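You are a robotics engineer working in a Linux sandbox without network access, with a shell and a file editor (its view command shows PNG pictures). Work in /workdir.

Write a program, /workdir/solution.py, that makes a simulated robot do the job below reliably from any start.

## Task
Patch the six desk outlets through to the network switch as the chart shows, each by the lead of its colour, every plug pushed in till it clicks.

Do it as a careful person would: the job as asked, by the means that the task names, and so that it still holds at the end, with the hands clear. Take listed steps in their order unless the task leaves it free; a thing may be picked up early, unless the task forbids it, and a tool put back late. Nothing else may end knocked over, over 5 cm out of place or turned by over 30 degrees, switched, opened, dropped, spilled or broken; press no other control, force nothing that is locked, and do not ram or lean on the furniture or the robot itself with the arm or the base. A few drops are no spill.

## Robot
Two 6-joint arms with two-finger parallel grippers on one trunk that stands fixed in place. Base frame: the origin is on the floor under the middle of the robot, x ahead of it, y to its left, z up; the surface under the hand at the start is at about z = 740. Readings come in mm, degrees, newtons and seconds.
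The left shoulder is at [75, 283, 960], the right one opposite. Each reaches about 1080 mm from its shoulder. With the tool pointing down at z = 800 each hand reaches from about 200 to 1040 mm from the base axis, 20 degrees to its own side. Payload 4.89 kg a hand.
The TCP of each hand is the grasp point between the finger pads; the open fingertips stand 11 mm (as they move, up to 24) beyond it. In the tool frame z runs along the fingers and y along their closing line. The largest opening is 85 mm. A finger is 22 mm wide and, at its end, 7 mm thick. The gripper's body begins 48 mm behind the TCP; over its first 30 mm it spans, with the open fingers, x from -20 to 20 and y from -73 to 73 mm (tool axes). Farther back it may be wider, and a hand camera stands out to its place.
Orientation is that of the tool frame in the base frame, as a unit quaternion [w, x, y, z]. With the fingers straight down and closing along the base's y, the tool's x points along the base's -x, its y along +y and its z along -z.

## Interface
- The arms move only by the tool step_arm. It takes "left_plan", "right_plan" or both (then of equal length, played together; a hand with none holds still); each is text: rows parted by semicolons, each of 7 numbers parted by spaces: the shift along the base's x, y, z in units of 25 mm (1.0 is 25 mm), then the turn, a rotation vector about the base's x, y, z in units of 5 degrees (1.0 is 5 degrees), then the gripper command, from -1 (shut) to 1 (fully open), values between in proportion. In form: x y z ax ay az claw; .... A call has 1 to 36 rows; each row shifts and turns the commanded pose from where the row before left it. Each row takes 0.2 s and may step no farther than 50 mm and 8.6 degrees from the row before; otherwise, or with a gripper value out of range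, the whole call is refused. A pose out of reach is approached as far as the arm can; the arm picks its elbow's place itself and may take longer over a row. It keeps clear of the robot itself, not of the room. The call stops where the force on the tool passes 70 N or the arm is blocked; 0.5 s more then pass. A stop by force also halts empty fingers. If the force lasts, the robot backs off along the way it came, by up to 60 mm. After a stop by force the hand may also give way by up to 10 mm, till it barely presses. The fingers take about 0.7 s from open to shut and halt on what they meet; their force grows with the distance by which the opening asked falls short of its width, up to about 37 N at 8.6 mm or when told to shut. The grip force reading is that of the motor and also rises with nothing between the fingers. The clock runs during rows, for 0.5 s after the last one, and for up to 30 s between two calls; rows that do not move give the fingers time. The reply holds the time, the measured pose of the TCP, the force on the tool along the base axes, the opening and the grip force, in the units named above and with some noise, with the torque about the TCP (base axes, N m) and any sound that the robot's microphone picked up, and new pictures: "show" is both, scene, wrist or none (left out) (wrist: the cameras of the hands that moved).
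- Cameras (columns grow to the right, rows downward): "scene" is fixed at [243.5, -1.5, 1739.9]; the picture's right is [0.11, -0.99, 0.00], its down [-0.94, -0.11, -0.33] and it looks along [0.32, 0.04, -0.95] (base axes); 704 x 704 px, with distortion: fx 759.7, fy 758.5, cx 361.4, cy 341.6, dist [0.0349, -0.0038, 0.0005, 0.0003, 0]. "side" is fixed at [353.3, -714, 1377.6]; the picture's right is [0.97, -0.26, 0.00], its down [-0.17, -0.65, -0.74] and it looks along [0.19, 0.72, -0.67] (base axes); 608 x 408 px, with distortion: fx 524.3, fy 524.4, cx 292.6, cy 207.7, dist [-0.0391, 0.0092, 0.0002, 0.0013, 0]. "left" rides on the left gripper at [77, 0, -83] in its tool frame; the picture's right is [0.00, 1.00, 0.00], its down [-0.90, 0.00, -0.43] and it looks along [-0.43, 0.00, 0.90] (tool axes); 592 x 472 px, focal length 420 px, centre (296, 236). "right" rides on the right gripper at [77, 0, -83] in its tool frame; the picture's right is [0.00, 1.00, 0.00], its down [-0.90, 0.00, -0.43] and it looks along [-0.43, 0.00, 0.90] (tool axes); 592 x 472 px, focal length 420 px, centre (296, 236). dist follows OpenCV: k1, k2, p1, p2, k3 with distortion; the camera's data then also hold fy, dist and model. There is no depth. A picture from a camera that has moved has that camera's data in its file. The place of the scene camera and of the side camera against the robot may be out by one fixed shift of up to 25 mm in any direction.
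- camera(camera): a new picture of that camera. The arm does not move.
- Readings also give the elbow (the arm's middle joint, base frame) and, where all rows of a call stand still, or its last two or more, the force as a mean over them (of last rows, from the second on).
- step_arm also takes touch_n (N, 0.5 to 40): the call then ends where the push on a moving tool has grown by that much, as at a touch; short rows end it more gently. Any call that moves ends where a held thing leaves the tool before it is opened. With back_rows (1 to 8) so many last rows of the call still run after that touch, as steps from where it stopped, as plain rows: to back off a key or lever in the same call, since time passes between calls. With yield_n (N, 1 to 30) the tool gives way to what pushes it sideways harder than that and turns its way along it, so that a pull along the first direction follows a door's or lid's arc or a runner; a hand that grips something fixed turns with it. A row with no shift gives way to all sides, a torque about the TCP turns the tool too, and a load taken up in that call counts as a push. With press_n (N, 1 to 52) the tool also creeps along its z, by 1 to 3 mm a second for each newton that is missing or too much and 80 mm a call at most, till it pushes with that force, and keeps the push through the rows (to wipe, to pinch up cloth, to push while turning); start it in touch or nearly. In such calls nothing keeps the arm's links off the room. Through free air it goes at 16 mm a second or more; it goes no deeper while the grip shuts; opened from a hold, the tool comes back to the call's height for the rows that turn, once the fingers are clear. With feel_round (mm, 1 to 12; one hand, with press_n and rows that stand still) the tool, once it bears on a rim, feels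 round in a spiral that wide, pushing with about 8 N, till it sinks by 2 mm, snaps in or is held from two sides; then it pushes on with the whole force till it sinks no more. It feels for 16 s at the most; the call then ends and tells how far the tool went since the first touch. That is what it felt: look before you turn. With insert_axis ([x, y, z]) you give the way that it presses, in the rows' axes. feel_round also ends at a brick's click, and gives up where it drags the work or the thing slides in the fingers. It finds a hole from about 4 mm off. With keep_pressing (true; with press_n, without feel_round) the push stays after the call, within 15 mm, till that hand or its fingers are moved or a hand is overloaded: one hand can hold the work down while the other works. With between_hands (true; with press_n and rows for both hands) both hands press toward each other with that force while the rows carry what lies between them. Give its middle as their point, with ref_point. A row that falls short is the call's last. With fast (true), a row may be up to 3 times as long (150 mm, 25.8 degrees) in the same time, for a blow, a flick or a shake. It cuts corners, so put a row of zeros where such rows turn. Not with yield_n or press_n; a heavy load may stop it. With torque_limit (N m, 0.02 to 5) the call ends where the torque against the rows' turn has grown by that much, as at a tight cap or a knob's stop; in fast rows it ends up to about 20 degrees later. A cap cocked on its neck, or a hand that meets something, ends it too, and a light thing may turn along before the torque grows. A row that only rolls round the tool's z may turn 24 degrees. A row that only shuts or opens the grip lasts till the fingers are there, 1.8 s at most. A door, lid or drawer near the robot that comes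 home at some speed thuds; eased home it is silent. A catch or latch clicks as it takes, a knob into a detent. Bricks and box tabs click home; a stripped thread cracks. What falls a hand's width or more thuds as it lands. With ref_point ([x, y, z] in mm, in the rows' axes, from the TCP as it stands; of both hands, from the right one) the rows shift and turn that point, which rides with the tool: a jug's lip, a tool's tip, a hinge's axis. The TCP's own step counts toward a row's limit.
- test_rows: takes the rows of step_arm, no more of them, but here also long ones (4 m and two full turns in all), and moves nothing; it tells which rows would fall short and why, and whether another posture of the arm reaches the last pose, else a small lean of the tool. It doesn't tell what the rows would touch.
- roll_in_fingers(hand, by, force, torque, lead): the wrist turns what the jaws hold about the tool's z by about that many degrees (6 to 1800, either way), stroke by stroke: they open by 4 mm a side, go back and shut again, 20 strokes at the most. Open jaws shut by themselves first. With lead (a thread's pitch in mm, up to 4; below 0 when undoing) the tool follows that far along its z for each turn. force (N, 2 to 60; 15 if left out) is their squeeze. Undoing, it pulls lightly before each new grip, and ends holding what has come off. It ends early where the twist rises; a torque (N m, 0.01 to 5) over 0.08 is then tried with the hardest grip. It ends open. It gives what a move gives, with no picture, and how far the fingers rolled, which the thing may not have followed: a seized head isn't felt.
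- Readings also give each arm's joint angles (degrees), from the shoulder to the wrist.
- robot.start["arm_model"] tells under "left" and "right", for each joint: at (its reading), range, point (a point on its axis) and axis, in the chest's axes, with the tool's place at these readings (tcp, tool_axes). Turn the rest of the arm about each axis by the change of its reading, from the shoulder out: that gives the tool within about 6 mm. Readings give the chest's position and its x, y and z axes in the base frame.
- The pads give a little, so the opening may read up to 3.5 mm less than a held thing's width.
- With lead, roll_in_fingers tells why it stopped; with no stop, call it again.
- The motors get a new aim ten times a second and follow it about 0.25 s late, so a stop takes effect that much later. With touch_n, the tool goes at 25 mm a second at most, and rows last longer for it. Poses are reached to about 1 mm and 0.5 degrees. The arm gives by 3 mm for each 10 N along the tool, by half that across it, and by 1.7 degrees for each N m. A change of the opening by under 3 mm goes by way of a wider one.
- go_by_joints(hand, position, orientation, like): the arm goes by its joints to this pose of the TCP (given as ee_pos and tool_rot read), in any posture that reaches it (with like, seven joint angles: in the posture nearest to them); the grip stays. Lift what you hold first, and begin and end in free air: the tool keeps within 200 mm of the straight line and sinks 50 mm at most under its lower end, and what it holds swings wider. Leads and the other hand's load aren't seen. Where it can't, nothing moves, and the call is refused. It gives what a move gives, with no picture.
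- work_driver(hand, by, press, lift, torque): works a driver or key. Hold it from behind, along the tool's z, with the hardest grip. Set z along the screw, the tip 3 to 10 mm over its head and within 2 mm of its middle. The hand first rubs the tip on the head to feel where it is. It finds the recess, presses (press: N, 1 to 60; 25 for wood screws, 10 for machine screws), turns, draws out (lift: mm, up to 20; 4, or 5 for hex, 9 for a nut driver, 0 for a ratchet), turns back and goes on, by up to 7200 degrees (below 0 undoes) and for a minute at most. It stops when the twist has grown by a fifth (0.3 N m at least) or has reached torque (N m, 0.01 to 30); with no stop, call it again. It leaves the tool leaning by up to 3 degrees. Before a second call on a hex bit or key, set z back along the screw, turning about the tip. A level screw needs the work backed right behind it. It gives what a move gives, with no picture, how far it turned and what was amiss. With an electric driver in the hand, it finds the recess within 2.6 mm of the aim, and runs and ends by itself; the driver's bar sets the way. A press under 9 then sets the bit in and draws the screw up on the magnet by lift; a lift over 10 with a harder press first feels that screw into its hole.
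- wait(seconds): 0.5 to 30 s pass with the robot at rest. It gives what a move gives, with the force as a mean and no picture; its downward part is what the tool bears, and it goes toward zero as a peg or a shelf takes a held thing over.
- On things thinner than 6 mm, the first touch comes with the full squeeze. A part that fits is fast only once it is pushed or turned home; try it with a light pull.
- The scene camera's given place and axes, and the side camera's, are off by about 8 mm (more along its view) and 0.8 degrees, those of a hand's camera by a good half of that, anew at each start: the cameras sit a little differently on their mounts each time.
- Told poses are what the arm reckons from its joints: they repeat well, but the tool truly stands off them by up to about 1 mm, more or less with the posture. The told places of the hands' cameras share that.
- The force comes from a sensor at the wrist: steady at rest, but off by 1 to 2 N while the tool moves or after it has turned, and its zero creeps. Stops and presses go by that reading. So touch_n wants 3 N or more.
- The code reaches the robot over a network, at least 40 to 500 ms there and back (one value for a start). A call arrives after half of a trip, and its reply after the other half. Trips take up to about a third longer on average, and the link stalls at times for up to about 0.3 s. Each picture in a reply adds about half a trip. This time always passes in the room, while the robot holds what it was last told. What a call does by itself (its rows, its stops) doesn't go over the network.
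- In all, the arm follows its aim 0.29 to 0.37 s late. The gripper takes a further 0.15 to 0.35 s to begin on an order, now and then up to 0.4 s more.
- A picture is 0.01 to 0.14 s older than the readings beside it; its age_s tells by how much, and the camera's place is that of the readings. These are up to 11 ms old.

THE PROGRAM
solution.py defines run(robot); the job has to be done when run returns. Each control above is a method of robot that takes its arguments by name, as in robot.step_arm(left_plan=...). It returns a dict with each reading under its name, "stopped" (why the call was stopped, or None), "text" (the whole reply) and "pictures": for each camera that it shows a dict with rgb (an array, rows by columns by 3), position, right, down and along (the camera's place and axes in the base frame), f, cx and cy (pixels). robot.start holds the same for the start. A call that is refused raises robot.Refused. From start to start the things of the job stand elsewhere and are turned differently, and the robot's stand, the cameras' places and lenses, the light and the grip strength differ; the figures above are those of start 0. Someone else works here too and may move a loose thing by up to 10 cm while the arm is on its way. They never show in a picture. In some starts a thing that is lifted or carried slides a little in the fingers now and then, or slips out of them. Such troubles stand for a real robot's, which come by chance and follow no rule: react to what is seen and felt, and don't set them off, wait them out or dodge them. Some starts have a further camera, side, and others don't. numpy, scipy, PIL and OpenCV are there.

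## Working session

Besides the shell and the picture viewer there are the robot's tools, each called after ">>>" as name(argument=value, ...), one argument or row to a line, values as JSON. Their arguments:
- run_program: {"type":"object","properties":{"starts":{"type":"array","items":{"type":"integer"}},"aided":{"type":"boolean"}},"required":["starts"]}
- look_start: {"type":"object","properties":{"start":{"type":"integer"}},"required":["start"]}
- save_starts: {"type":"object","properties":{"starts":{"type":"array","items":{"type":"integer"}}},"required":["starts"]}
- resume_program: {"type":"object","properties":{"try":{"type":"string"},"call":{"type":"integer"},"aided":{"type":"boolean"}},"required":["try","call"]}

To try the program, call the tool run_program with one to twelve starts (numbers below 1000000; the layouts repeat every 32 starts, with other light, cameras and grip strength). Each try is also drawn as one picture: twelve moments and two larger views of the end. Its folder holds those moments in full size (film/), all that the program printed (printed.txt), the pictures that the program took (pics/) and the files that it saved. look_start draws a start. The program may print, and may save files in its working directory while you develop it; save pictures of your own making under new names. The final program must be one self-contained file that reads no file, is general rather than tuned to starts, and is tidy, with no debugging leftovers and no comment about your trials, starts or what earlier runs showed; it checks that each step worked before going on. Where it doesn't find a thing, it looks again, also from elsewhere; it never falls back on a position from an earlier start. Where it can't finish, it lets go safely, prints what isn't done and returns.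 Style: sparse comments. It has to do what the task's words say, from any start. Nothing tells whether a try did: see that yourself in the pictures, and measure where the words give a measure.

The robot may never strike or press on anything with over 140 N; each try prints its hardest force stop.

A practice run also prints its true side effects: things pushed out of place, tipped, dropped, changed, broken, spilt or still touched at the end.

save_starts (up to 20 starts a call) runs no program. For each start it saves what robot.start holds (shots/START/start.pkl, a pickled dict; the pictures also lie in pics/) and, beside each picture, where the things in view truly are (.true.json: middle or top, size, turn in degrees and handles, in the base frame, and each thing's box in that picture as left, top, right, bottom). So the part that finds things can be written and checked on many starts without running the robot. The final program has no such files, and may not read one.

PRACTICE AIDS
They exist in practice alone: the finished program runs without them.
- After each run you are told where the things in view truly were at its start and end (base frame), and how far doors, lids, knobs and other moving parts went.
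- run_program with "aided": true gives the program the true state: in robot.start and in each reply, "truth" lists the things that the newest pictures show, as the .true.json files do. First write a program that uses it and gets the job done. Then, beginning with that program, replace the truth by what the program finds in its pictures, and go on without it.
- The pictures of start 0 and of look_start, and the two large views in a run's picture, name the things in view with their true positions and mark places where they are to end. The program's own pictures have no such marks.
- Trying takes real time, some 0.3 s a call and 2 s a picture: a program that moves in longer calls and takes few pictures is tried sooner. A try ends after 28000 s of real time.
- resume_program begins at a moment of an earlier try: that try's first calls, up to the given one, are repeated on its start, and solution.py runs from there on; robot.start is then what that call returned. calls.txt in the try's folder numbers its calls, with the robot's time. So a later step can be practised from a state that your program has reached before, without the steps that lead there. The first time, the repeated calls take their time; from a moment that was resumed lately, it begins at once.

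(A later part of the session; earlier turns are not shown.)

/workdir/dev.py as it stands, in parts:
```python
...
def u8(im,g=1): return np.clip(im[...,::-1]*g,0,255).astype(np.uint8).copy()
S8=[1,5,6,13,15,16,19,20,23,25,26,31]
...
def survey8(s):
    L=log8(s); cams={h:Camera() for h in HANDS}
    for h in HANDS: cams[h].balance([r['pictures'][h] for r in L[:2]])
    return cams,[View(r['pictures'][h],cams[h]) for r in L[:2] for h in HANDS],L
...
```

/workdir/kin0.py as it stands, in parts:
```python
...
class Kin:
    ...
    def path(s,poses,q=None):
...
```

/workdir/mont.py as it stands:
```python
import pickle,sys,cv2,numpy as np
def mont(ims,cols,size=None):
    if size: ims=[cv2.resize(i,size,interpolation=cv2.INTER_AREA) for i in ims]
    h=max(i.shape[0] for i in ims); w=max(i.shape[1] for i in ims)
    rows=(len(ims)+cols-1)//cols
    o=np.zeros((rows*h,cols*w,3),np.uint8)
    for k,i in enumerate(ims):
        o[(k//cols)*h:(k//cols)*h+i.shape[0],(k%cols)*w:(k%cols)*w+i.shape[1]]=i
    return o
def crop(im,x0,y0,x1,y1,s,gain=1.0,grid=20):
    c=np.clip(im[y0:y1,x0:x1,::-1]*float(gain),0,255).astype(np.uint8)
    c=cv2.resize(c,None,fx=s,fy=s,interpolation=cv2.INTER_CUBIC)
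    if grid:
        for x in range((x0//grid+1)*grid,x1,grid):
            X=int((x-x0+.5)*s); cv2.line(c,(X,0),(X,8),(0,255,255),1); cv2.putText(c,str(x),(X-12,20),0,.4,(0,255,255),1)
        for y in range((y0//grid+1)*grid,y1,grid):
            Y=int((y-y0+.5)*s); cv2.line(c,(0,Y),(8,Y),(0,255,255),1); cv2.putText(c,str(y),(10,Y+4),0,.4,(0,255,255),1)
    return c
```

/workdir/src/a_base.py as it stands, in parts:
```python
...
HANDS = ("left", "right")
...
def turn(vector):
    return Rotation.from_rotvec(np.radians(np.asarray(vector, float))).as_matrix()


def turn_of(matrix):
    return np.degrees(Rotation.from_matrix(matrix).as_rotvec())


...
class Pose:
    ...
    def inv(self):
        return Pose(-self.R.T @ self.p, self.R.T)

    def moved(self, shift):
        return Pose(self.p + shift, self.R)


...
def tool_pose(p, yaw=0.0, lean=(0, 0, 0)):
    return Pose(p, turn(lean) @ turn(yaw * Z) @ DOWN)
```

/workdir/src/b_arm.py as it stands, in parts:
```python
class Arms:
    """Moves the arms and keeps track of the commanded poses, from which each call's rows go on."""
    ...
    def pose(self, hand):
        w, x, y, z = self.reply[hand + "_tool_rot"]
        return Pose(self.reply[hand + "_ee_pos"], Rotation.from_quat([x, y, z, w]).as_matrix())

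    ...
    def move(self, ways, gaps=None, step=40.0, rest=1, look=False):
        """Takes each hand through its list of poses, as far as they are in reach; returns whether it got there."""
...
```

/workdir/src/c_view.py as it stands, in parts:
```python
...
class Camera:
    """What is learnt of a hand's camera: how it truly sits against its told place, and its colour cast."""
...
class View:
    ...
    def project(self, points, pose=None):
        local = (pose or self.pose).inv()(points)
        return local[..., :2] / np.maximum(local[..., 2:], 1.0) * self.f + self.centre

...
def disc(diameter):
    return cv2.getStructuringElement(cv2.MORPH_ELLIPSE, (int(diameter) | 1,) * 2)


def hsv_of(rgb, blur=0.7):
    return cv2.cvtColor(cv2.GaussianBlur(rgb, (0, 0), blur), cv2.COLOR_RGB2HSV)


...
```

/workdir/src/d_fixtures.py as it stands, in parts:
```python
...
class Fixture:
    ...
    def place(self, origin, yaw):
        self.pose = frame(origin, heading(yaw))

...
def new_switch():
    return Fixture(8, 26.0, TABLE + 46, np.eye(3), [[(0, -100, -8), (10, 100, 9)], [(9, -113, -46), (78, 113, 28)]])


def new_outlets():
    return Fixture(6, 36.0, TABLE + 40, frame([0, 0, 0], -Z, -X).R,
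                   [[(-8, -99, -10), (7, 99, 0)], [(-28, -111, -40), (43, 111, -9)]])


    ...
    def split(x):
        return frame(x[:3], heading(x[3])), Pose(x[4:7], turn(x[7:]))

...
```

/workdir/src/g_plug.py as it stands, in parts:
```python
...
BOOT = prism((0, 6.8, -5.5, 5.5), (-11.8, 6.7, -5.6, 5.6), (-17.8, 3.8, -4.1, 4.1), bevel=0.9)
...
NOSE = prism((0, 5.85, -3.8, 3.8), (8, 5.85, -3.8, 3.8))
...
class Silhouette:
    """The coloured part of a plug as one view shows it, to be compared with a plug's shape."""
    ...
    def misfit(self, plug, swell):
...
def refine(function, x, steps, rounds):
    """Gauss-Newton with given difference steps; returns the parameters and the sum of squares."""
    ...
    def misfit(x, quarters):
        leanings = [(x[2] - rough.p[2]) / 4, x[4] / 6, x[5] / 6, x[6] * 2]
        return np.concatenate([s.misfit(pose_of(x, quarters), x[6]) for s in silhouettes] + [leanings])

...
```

```bash
cd /workdir && cat src/a_base.py src/b_arm.py > solution.py && cat >> solution.py <<'E'

def trace_reply(r): pass
def trace_test(r): pass
def run(robot):
    np.set_printoptions(precision=1,suppress=True)
    a=Arms(robot); h='right'
    def err(t): print(t,(a.pose(h).p-a.aim[h].p).round(1),turn_of(a.pose(h).R@a.aim[h].R.T).round(1))
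    A=tool_pose([500,-300,900])
    a.move({h:A},rest=3); err('start')
    for k in range(3):
        for i in range(3): a.move({h:tool_pose([613.37,-171.13,1033.7])},rest=0); a.move({h:tool_pose([413.11,-271.77,1001.3])},rest=0); a.move({h:A},rest=1)
        err('shift')
    for k in range(3):
        for i in range(2): a.move({h:tool_pose(A.p,90,[-30,4,0])},rest=0); a.move({h:tool_pose(A.p,90,[-8,-24,0])},rest=0); a.move({h:A},rest=1)
        err('turn')
    for k in range(2):
        for i in range(5): a.move({h:A.moved([30,0,0])},{h:30.},rest=0); a.move({h:A},{h:85.},rest=1)
        err('grip')
    for k in range(2):
        for i in range(5): a.move({'left':a.aim['left']},rest=0); a.move({h:A.moved([20,0,0])},rest=0); a.move({h:A},rest=1)
        err('idle')
    for k in range(2):
        for i in range(2): a.move({h:A.moved([30,40,0])},rest=2,look=True); a.move({h:A},rest=1)
        err('look')
    print(a.reply['text'][-300:])
E
```

```text
(no output)
```

>>> run_program(
  starts=[0],
)

```text
start 0: the program ran to its end; ended at 183 s after 132 calls; force stops 0; side effects: none; picture: runs/013_start0/film.png
truly, at the start (base frame, mm): patch lead middle [685.0, -78.0, 743.0]; patch plug middle [693.0, 187.0, 745.0], turned 178.0 degrees; patch plug middle [677.0, -343.0, 745.0], turned -2.0 degrees; patch lead middle [447.0, -78.0, 743.0]; patch plug middle [458.0, 187.0, 745.0], turned 178.0 degrees; patch plug middle [439.0, -342.0, 745.0], turned -2.0 degrees; patch lead middle [671.0, 7.0, 743.0]; patch plug middle [681.0, 272.0, 745.0], turned 178.0 degrees; patch plug middle [662.0, -258.0, 745.0], turned -2.0 degrees; patch lead middle [565.0, 20.0, 744.0]; patch plug middle [596.0, 278.0, 745.0], turned 179.0 degrees; patch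 plug middle [450.0, -207.0, 750.0], turned -47.0 degrees; patch lead middle [608.0, -57.0, 743.0]; patch plug middle [621.0, 208.0, 745.0], turned 176.0 degrees; patch plug middle [588.0, -321.0, 745.0], turned -4.0 degrees; patch lead middle [527.0, -34.0, 743.0]
truly, at the end (base frame, mm): patch lead middle [685.0, -78.0, 743.0]; patch plug middle [693.0, 187.0, 745.0], turned 178.0 degrees; patch plug middle [677.0, -343.0, 745.0], turned -2.0 degrees; patch lead middle [447.0, -78.0, 743.0]; patch plug middle [458.0, 187.0, 745.0], turned 178.0 degrees; patch plug middle [439.0, -342.0, 745.0], turned -2.0 degrees; patch lead middle [671.0, 7.0, 743.0]; patch plug middle [681.0, 272.0, 745.0], turned 178.0 degrees; patch plug middle [662.0, -258.0, 745.0], turned -2.0 degrees; patch lead middle [565.0, 20.0, 744.0]; patch plug middle [596.0, 278.0, 745.0], turned 179.0 degrees; patch plug middle [450.0, -207.0, 750.0], turned -47.0 degrees; patch lead middle [608.0, -57.0, 743.0]; patch plug middle [621.0, 208.0, 745.0], turned 176.0 degrees; patch plug middle [588.0, -321.0, 745.0], turned -4.0 degrees; patch lead middle [527.0, -34.0, 743.0]
start [ 0.2 -0.2  0. ] [0. 0. 0.]
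shift [-0.8 -1.2  0. ] [0.  0.1 0. ]
shift [-1.4 -2.   1.5] [0.1 0.1 0. ]
shift [-2.  -1.9  1.6] [0.  0.1 0. ]
turn [-2.  -2.3  1.8] [ 0.1  0.  -0.2]
turn [-1.8 -2.4  1.5] [ 0.   0.3 -0.2]
turn [-1.6 -2.2  1.8] [ 0.1  0.2 -0.2]
grip [-1.5 -2.2  1.5] [ 0.2  0.1 -0.2]
grip [-2.  -2.3  1.7] [-0.1  0.1 -0.3]
idle [-1.6 -2.3  1.3] [-0.1  0.1 -0.3]
idle [-1.5 -2.3  1.6] [-0.1  0.1 -0.3]
look [-2.  -2.3  1.9] [-0.1  0.1 -0.3]
look [-1.9 -2.2  1.9] [-0.1  0.  -0.3]
: 84.8
right_finger_force: 0.1
right_joint angles: [-2.1, 3.2, 0.0, 124.6, 127.8, 90.1, -1.8]
right_elbow: [83.9, -414.0, 1384.1]
right joints allow a turn about the tool's z of: [170.0, -170.0]
chest position: [-0.1, 0.1, 959.9]
chest axes: [[1.0, -0.0001, 0.0], [0.0001, 1.0, 0.0], [0.0, 0.0, 1.0]]
```

```bash
cd /workdir; grep -v "^---" runs/012_start19/trace.txt | cut -c1-130 | awk '!/  fit/ || /nomatch/' | head -90
```

```text
gauge [754.3 174.5 786.1  -0.    2.3   0.4   6.5   0.1   0.    0.4] 39
gauge [ 784.4 -135.   779.9    0.     0.5   -5.2   -4.5   -0.3    0.7   -0.3] 30
t=34 yellow ['left', 'right'] r1/544 o0/542 y0/542 g0/546 b0/542 p0/542
  at [-0.3  0.1  0.4] [-0.6 -1.1 -0.5]
  shut [(13.6, 39.9), (13.6, 39.9)]
  push left -7.5:4 -6.6:9 -5.2:12 -2.4:12 snap
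  seated yellow left [-2.4 -0.3  0.8] [-12.   4.   5.]
  push right -7.7:3 -7.6:8 -7.5:11 -7.1:17
  push right -7.5:5 -7.5:8 -7.4:12
  push right -7.5:4 -7.4:8 -7.3:11
  push right -7.6:4 -7.5:7 -7.3:13
  push right -6.9:3 -5.9:5 -5.5:8 -4.6:11 -3.8:13 -0.1:12 snap
  seated yellow right [-0.1  1.3  1.3] [-10.   0.   1.]
t=125 green ['left', 'right'] r1/546 o0/544 g0/548 b0/542 p0/544
  patch grasp left None True
  moving grasp [ 642. -296.  745.] 0.0 0 0 27.7
  at [ 1.5  1.1 -0.4]
  shut [(13.6, 39.8)]
t=178 green ['left', 'right'] r2/546 o0/544 g0/544 b0/544 p0/542
  at [ 1.   1.5 -1.1] [-2.3 -0.8 -1. ]
t=209 green ['left', 'right'] r1/546 o0/544 g0/544 b0/544 p0/542
  at [ 0.2  1.4 -1.2] [-2.4 -1.3 -0.9]
t=240 red ['left', 'right'] r0/546 o0/544 g0/544 b1/542 p0/544
  patch grasp left None True
  moving grasp [ 560. -309.  745.] 0.0 0 0 27.7
  at [ 0.6  0.9 -1.1]
  shut [(13.6, 39.9)]
t=294 red ['left', 'right'] r0/544 o0/544 g0/544 b0/544 p0/544
  at [ 1.2  1.4 -1.1] [-2.5 -1.6 -1.1]
t=325 red ['left', 'right'] r0/544 o0/544 g0/546 b0/542 p0/542
  at [ 0.9  0.9 -1.2] [-2.4 -1.3 -1.2]
t=355 blue ['left', 'right'] r0/544 o0/542 g0/546 b0/292 p0/542
  moving grasp [581. 301. 745.] 0.0 0 2 27.7
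  at [-2.9 -0.8 -1.1]
t=384 blue ['left', 'right'] r0/544 o0/544 g0/544 b0/544 p0/542
  moving grasp [581. 301. 745.] 0.0 0 2 27.7
  at [-2.  -0.9 -1.2]
  shut [(13.6, 39.7)]
  ! call 220 None ['heard: thud']
t=435 blue ['left', 'right'] r0/544 o0/542 g0/546 b0/546 p0/542
  at [ 0.4  2.4 -1.2] [-2.5 -0.3 -1.2]
t=465 orange ['left', 'right'] r0/544 o0/544 g0/546 b0/544 p0/544
  at [-0.1  1.3 -1.5] [-1.6  0.3 -0.9]
  shut [(13.6, 39.3), (13.6, 39.7)]
  push left -8.7:3 -8.4:11
  push left -8.7:3 -8.5:8 -8.3:17
  push left -8.6:3 -8.5:8 -8.2:17
  push left -8.7:3 -8.6:9 -8.3:19
  push left -8.7:3 -8.6:9 -8.5:19
  push left -8.8:3 -8.6:8 -8.4:18
  push left -8.7:4 -8.6:9 -8.4:18
  push left -8.2:3 -7.1:6 -5.9:11 -4.9:15 -1.6:13 snap
  seated orange left [-1.6 -1.1  0.7] [-12.  -0.   4.]
  push right -5.8:6 -5.2:10 -4.0:12 -0.7:12 snap
  seated orange right [-0.7 -0.1  1.9] [-10.  -0.   0.]
t=575 purple ['left', 'right'] r0/544 g0/544 b0/544 p0/544
  patch grasp right 27.7 True
  moving grasp [631. 357. 745.] 0.0 0 0 27.7
  at [-1.5 -0.4 -1.2]
  shut [(13.6, 40.5)]
t=631 purple ['left', 'right'] r0/544 g0/546 b0/546 p0/542
  ! call 349 stopped in row 5 (left hand): the force on the tool passed its limit at 70 N (the readings are from after the stop); 
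  at [-0.5  0.5 -1.2] [-0.7 -1.5 -1.2]
t=661 purple ['left', 'right'] r0/544 g0/546 b0/546 p0/544
  at [-0.7 -1.  -0.1] [-0.  -1.3 -0.4]
  shut [(13.6, 39.8), (13.6, 39.2)]
  push left -7.6:4 -6.2:11 -5.2:13 -4.3:17 -1.0:15 snap
  seated purple left [-1.   0.3  1.1] [-15.   5.   4.]
  push right -7.9:3 -7.7:8 -7.6:12
  push right -8.1:4 -7.9:9 -7.9:12
  push right -7.7:4 -7.6:7 -7.6:11
  push right -7.2:4 -6.6:6 -5.8:10 -4.8:13 -4.1:15 -0.4:14 snap
  seated purple right [-0.4 -1.7  1. ] [-11.  -3.   2.]
t=745 red ['left', 'right'] r0/544 g0/546 b0/546
  at [ 0.4 -1.7  0.6] [-0.3 -1.  -0.3]
  shut [(13.6, 39.7), (13.6, 40.1)]
  push left -8.0:6 -8.0:12
  push left -8.4:7 -8.4:15
  push left -8.2:7 -8.0:13
  push left -8.2:7 -8.0:13
  push left -7.5:3 -6.3:9 -4.9:13 -4.1:16 -0.8:13 snap
  seated red left [-0.8  0.   1.1] [-13.   1.   3.]
  push right -7.9:2 -7.0:3 -6.1:6 -5.7:11 -5.6:14 -5.3:18 -5.0:22 -4.6:25
  push right -8.0:3 -7.7:8 -5.8:8 -5.2:14 -4.5:16 -3.8:18 -3.6:21 -0.9:22 snap
  seated red right [-0.9  1.4  2.3] [-20.   3.   2.]
END t=840 {'snap': 8, 'pop': 0} {'green': {'right', 'left'}, 'blue': {'right', 'left'}}
```

```bash
cd /workdir && ls runs/012_start19/pics | grep -E "side|scene" | grep png | tr '\n' ' '; ls runs/012_start19/*.jpg | tr '\n' ' ' | sed 's#runs/012_start19/##g'; python3 - <<'E'
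import glob,cv2,numpy as np
from mont import mont
fs=[f for f in sorted(glob.glob('runs/012_start19/pics/*.png')) if ('side' in f or 'scene' in f) and 205<int(f.split('/')[-1][:3])<225]
ims=[cv2.resize(np.clip(cv2.imread(f)*1.3,0,255).astype(np.uint8),(560,560) if 'scene' in f else (608,408)) for f in fs]
ds=sorted(glob.glob('runs/012_start19/desk*.jpg'))
ims+=[cv2.resize(cv2.imread(f),None,fx=.58,fy=.58,interpolation=cv2.INTER_AREA) for f in (ds[7],ds[-1])]
cv2.imwrite('tmp/a.png',mont(ims,2))
E
```

```text
000_scene.png 000_side.png 112_side.png 116_side.png 177_side.png 181_side.png 257_side.png 260_side.png 378_side.png 381_side.png desk015.jpg desk074.jpg desk098.jpg desk114.jpg desk130.jpg desk154.jpg desk170.jpg desk186.jpg desk202.jpg desk226.jpg desk242.jpg desk315.jpg desk340.jpg desk356.jpg desk410.jpg 
```

View /workdir/tmp/a.png

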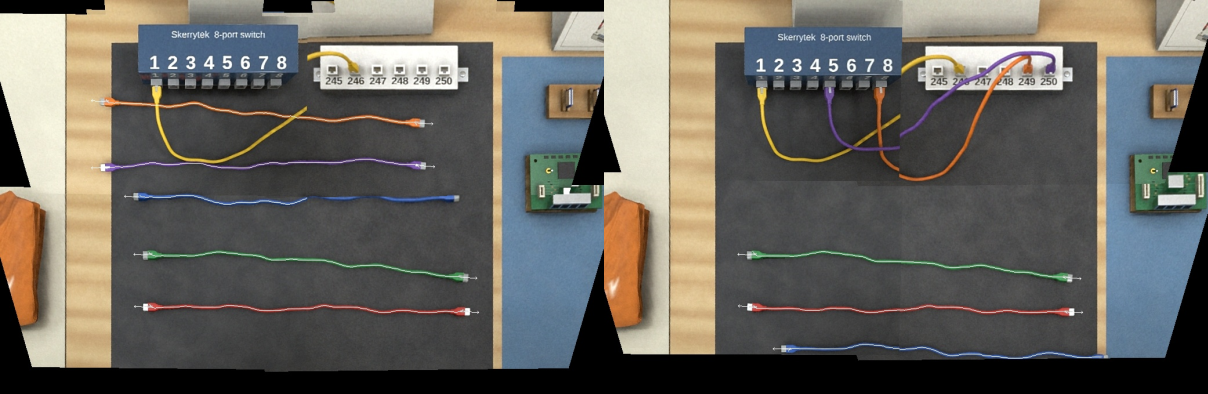

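```bash
cd /workdir && grep -v "^---" runs/012_start15/trace.txt | grep -vE "^  (at|fit (green|blue|orange|yellow)|shut)" | cut -c1-140 | head -60
```

```text
gauge [704.3 225.2 785.7   0.1   0.5  -2.9  -3.3   0.2   0.   -0.4] 39
gauge [734.6 -84.8 779.7   0.1  -1.5  -1.1 -12.7   0.1   0.1   0. ] 30
t=32 yellow ['left', 'right'] r2/548 o0/544 y0/548 g1/546 b1/542 p0/544
  push left -8.2:3 -6.9:8 -5.5:11 -4.8:16 -1.5:13 snap
  seated yellow left [-1.5 -0.5  1. ] [-13.   4.   3.]
  push right -8.8:6 -8.5:10 -7.9:13
  push right -8.3:6 -8.1:9 -8.0:14
  push right -8.2:4 -8.1:9 -8.0:13
  push right -8.0:5 -7.9:10 -7.9:13
  push right -8.1:6 -8.1:10 -8.0:15
  push right -8.1:6 -8.0:10 -7.9:13
  push right -7.2:4 -6.4:7 -5.9:11 -4.6:14 -3.8:16 -0.5:15 snap
  seated yellow right [-0.5  1.8  0.8] [-16.   1.   1.]
t=132 orange ['left', 'right'] r2/548 o0/548 g1/548 b1/542 p0/546
  push left -8.2:3 -7.1:7 -6.0:10 -4.5:16 -1.3:14 snap
  seated orange left [-1.3 -1.8  1.1] [-14.   3.   6.]
  push right -8.1:7 -8.1:11
  push right -8.5:7 -8.4:12
  push right -8.5:7 -8.4:11
  push right -8.4:7 -8.3:12
  push right -8.4:6 -8.2:11
  push right -8.2:6 -8.2:11
  push right -8.3:5 -8.2:11
  push right -8.3:5 -8.1:11 -8.0:15
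  push right -8.4:6 -8.2:11
  push right -8.2:7 -8.1:10 -7.8:16
  push right -8.2:6 -8.2:10 -8.1:15
  push right -7.9:5 -7.9:9 -7.7:16
  push right -8.3:5 -8.3:9 -8.2:15
  push right -7.8:5 -7.5:10 -6.4:13 -5.2:17 -4.3:20 -1.6:18 -0.4:19 1.8:21
  push right -5.1:0 -2.1:-0 -0.4:1 -0.1:6 0.2:10 0.3:13 0.5:17 2.9:18
  push right -5.2:1 -2.4:0 -0.3:0 2.5:2 2.7:5 2.8:11 2.8:14 2.9:18
  push right -5.2:1 -2.0:1 -0.1:1 2.8:1 3.0:5 3.0:10 3.2:14 4.2:17
t=319 orange ['right'] r2/548 o0/552 g1/546 b1/544 p0/548
  push right -7.5:4 -6.6:8 -5.6:12 -4.7:15 -3.9:17 -0.7:16 snap
  seated orange right [-0.7 -0.7  2.4] [-17.   0.   3.]
t=369 purple ['left', 'right'] r2/548 g1/546 b1/544 p0/544
  fit purple [510.3 369.7 744.6  83.1   0.2  -2. ] [11, 87, 58, 88]
  fit purple [ 447.4 -169.4  745.3  -96.4    0.9   -2.6] [20, 102, 72, 103]
t=397 purple ['left', 'right'] r2/548 g1/546 b1/544 p0/546
  fit purple [510.2 369.8 744.9  83.2   0.2  -1.3] [11, 89, 60, 91]
  fit purple [ 447.4 -169.4  745.9  -96.6    0.7   -2.8] [21, 101, 72, 104]
t=426 purple ['left', 'right'] r2/548 g1/546 b1/544 p0/548
  fit purple [510.4 369.6 744.5  83.2   0.2  -1.7] [10, 88, 59, 90]
  fit purple [ 447.3 -169.5  745.8  -96.8    0.6   -2.7] [19, 98, 70, 100]
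t=455 green ['left', 'right'] r2/548 g1/548 b1/542 p0/544
  moving grasp [ 665. -196.  745.] 0.0 5.2000000000000455 0 27.7
t=485 green ['left', 'right'] r2/548 g1/548 b1/542 p0/546
  moving grasp [ 665. -195.  745.] 0.0 5.2000000000000455 0 27.7
t=514 green ['left', 'right'] r2/548 g1/548 b1/544 p0/548
  moving grasp [ 666. -196.  745.] 0.0 5.2000000000000455 0 27.7
t=544 blue ['left', 'right'] r2/548 g1/548 b1/544 p0/544
  moving grasp [657. 400. 745.] 0.0 0 0 27.7
t=598 red ['left', 'right'] r0/550 g0/534 b0/542 p2/546
  fit red [ 638.8 -240.9  744.9  -95.3    1.6    2.8] [21, 99, 65, 100]
  moving grasp [ 639. -241.  745.] 0.0 0 0 27.7
t=626 red ['left', 'right'] r0/550 g0/534 b0/542 p2/550
  fit red [ 638.7 -241.   744.8  -96.     1.3    0. ] [12, 93, 60, 90]
  moving grasp [ 639. -241.  745.] 0.0 0 0 27.7
t=653 red ['left', 'right'] r0/548 g0/534 b0/544 p2/546
```

```bash
cd /workdir && grep shut runs/012_start15/trace.txt | head -2; cat > tmp/d3.py <<'E'
import sys; sys.path.insert(0,'/workdir')
from dev import *
ims=[np.clip(cv2.imread(f'runs/012_start19/pics/{n}_side.png')*1.3,0,255).astype(np.uint8) for n in (257,260)]
cv2.imwrite('tmp/a.png',mont(ims,2))
xs=set()
for s in range(32):
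    T=json.load(open(f'shots/{s}/pics/000_scene.true.json'))['things']
    P=np.array([o['centre'] for o in T if 'plug' in o['name']]); print(s,P.min(0)[:2].astype(int),P.max(0)[:2].astype(int),end=' | ')
L=pickle.load(open('runs/012_start19/log.pkl','rb'))
print()
E
python3 tmp/d3.py
```

```text
  shut [(13.7, 23.0), (13.7, 23.4)]
  shut [(13.7, 22.6), (13.7, 22.8)]
0 [ 439 -343] [693 278] | 1 [ 552 -413] [740 204] | 2 [ 425 -362] [688 291] | 3 [ 422 -413] [685 254] | 4 [ 403 -394] [711 237] | 5 [ 520 -464] [823 189] | 6 [ 407 -343] [688 296] | 7 [ 373 -340] [683 289] | 8 [ 449 -357] [655 282] | 9 [ 405 -307] [659 295] | 10 [ 414 -311] [668 314] | 11 [ 408 -314] [700 328] | 12 [ 444 -302] [685 355] | 13 [ 546 -301] [729 334] | 14 [ 465 -354] [728 259] | 15 [ 358 -257] [699 394] | 16 [ 457 -461] [714 146] | 17 [ 481 -360] [740 237] | 18 [ 444 -284] [698 339] | 19 [ 544 -303] [743 359] | 20 [ 516 -311] [743 339] | 21 [ 498 -359] [761 274] | 22 [ 541 -391] [796 213] | 23 [ 551 -358] [895 292] | 24 [ 447 -309] [715 292] | 25 [ 458 -290] [775 273] | 26 [ 503 -400] [760 247] | 27 [ 452 -357] [683 294] | 28 [ 386 -360] [713 306] | 29 [ 473 -249] [792 327] | 30 [ 469 -280] [683 337] | 31 [ 480 -362] [800 259] | 
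```

View /workdir/tmp/a.png

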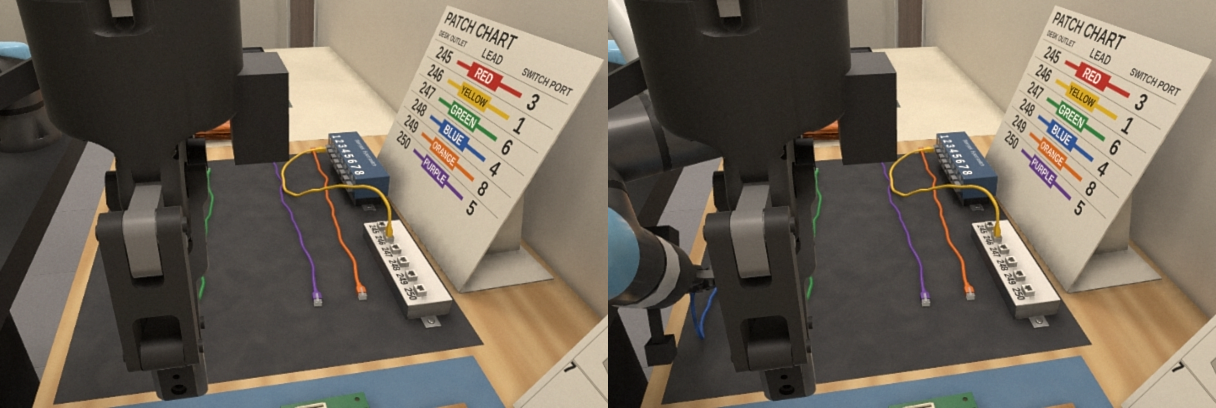

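```bash
cd /workdir && cat >> dev.py <<'E'
def loadrun(run):
    L=pickle.load(open(f'/workdir/runs/{run}/log.pkl','rb'))
    cams={h:Camera() for h in HANDS}
    for h in HANDS: p,R,c=L['mount'][h]; cams[h].mount=Pose(p,R); cams[h].cast=c
    sw,ou=new_switch(),new_outlets(); sw.place(*L['fix']['left']); ou.place(*L['fix']['right'])
    return L,(lambda i,h:View(L['pics'][i][h],cams[h])),sw,ou
E
cat > tmp/d4.py <<'E'
import sys; sys.path.insert(0,'/workdir')
from dev import *
ims=[]
for run in ('012_start19','012_start15'):
  L,V,sw,ou=loadrun(run)
  for i,hs in L['holds']:
    for h,(c,p,R,hp,hR) in hs.items():
        v=V(i,h); P=Pose(p,R); P=P@Pose([0,hp[1],0])
        s=Silhouette(v,c,P)
        def po(x): return P@Pose([x[0],x[4],x[1]],turn(x[2]*Y))
        x,cost=refine(lambda x:np.append(s.misfit(po(x),x[3]),[x[0]/2,x[1]/2,x[2]/6,x[3]*2,x[4]]),np.zeros(5),np.array([.2,.3,1.5,.2,.2]),10)
        if len(hs)==2: print(run[-2:],i,c,h[0],x.round(1),round(cost),'tip',P.inv()(po(x)([8,0,0])).round(1)[[0,2]],'lat',hp[1].round(1))
        if len(hs)==2 and len(ims)<4:
            im=u8(v.rgb,1.3)
            for part in (BOOT,NOSE): cv2.polylines(im,[cv2.convexHull(v.project(P(part)).astype(np.int32))],True,(255,0,255),1)
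            ims.append(im[170:,146:446])
cv2.imwrite('tmp/a.png',mont(ims,4))
im=cv2.imread('runs/012_start19/desk186.jpg')[...,::-1].astype(np.float32); hsv=hsv_of(im)
for u in range(400,790,40):
    v=320+np.argmax((hsv[...,1]*hsv[...,2])[320:360,u]); print(hsv[v,u].round(2),end='')
E
python3 tmp/d4.py
```

```text
19 11 yellow r [-1.1  1.8 -0.5  0.2  0.4] 54 tip [6.9 1.9] lat -0.3
19 11 yellow l [-1.   0.5 -0.2  0.2 -0.2] 83 tip [7.  0.5] lat 0.6
19 12 yellow r [-1.6  1.9 -0.2  0.2  0.2] 18 tip [6.4 1.9] lat -0.3
19 12 yellow l [-1.1  1.  -0.7  0.2 -0.7] 64 tip [6.9 1. ] lat 0.6
19 56 orange r [-1.5  1.7  0.7  0.2  0.1] 53 tip [6.5 1.6] lat -0.7
19 56 orange l [-0.5  0.1  0.8  0.   0.1] 58 tip [ 7.5 -0.1] lat 1.7
19 57 orange r [-1.1  0.9 -0.5 -0.2  0.4] 14 tip [6.9 1. ] lat -0.7
19 57 orange l [-0.9  1.   3.4 -0.2 -0.5] 53 tip [7.1 0.6] lat 1.7
19 71 purple r [-0.9  1.8 -0.1  0.2  0.4] 29 tip [7.1 1.8] lat -0.7
19 71 purple l [-0.2 -0.4  3.   0.  -0.1] 46 tip [ 7.8 -0.8] lat 0.1
19 72 purple r [-1.6  0.2  0.2 -0.8  0.6] 53 tip [6.4 0.2] lat -0.7
19 72 purple l [ 0.4 -0.5 -0.8 -0.4 -0.6] 49 tip [ 8.4 -0.4] lat 0.1
19 77 red r [-0.8  2.7  0.2  0.3  0.6] 57 tip [7.2 2.6] lat 0.4
19 77 red l [-0.4 -0.1 -0.2  0.1 -0.2] 61 tip [ 7.6 -0.1] lat 0.3
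19 78 red r [-1.7  1.3 -1.8  0.1  0.4] 35 tip [6.3 1.5] lat 0.4
19 78 red l [ 0.1 -0.  -0.5 -0.2 -0.6] 47 tip [8.1 0. ] lat 0.3
15 11 yellow l [-1.7  1.2 -0.5  0.4 -0.5] 37 tip [6.3 1.3] lat 0.4
15 11 yellow r [ 0.1  2.1 -2.2  0.1  0.1] 39 tip [8.1 2.4] lat -0.8
15 12 yellow l [-0.4  0.8 -1.3  0.2  0. ] 46 tip [7.6 1. ] lat 0.4
15 12 yellow r [-0.4  1.  -2.  -0.2  0.3] 17 tip [7.6 1.3] lat -0.8
15 17 orange l [-1.7  0.6  0.4  0.5 -0.4] 38 tip [6.3 0.5] lat 1.7
15 17 orange r [-0.5  1.8  0.7  0.   0.1] 49 tip [7.5 1.7] lat 1.0
15 18 orange l [-1.3  1.6 -2.6  0.3 -0.2] 50 tip [6.7 2. ] lat 1.7
15 18 orange r [-0.2  1.4 -2.3 -0.  -0. ] 14 tip [7.8 1.7] lat 1.0
[218.9    0.48 160.38][218.38   0.49 162.63][217.9    0.62 117.62][224.02   0.48 158.75][222.25   0.59 124.66][220.87   0.56 175.16][220.88   0.49  95.03][220.88   0.58 180.81][220.06   0.6  175.58][221.54   0.54 195.02]
```

View /workdir/tmp/a.png

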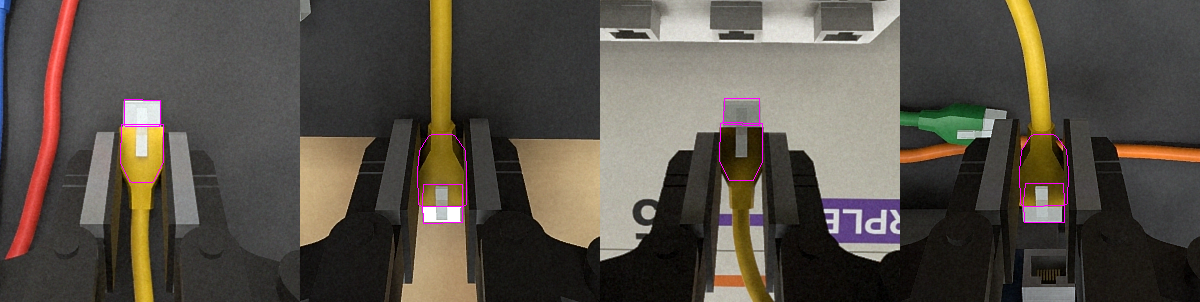

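```bash
cd /workdir && cat > tmp/d5.py <<'E'
import sys; sys.path.insert(0,'/workdir')
from dev import *
for s in S8:
    cams,views,L=survey8(s); out=[]
    for v in (views[0],views[1],views[3]):
        hsv=hsv_of(v.rgb); m=((np.abs(hsv[...,0]-215)<25)&(hsv[...,1]>.22)&(hsv[...,2]>40)).astype(np.uint8)
        broad=cv2.morphologyEx(m,cv2.MORPH_OPEN,disc(25))>0
        thin=cv2.erode(m,disc(3))&(cv2.dilate(broad.astype(np.uint8),disc(41))==0)
        for k in (broad,thin>0):
            out.append('%3.0f/%.2f'%(np.median(hsv[k][:,0]),np.percentile(hsv[k][:,1],50 if k is broad else 10)) if k.sum()>200 else '   -    ')
    print(s,*out)
E
python3 tmp/d5.py
```

```text
1 213/0.41 219/0.32 209/0.35 220/0.54 208/0.35 220/0.37
5 213/0.41 215/0.36 208/0.35 215/0.37 208/0.36 220/0.30
6 213/0.38 217/0.31 209/0.35 220/0.45 208/0.36 221/0.35
13 213/0.42 220/0.46 209/0.35 221/0.51 209/0.36 221/0.33
15 213/0.39 219/0.36 208/0.34 220/0.57 208/0.35 210/0.30
16 213/0.41 220/0.35 209/0.35 220/0.48 208/0.35 221/0.36
19 213/0.41 220/0.45 209/0.35 220/0.50 209/0.35 220/0.32
20 213/0.41 219/0.38 209/0.34 220/0.52 208/0.34 219/0.32
23 213/0.44 219/0.41 209/0.35 221/0.47 209/0.36 221/0.33
25 213/0.43 219/0.52 208/0.34 220/0.51 209/0.35 220/0.32
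26 213/0.42 220/0.52 209/0.35 220/0.47 208/0.36 221/0.37
31 213/0.41 216/0.36 209/0.35 221/0.54 208/0.36 221/0.33
```

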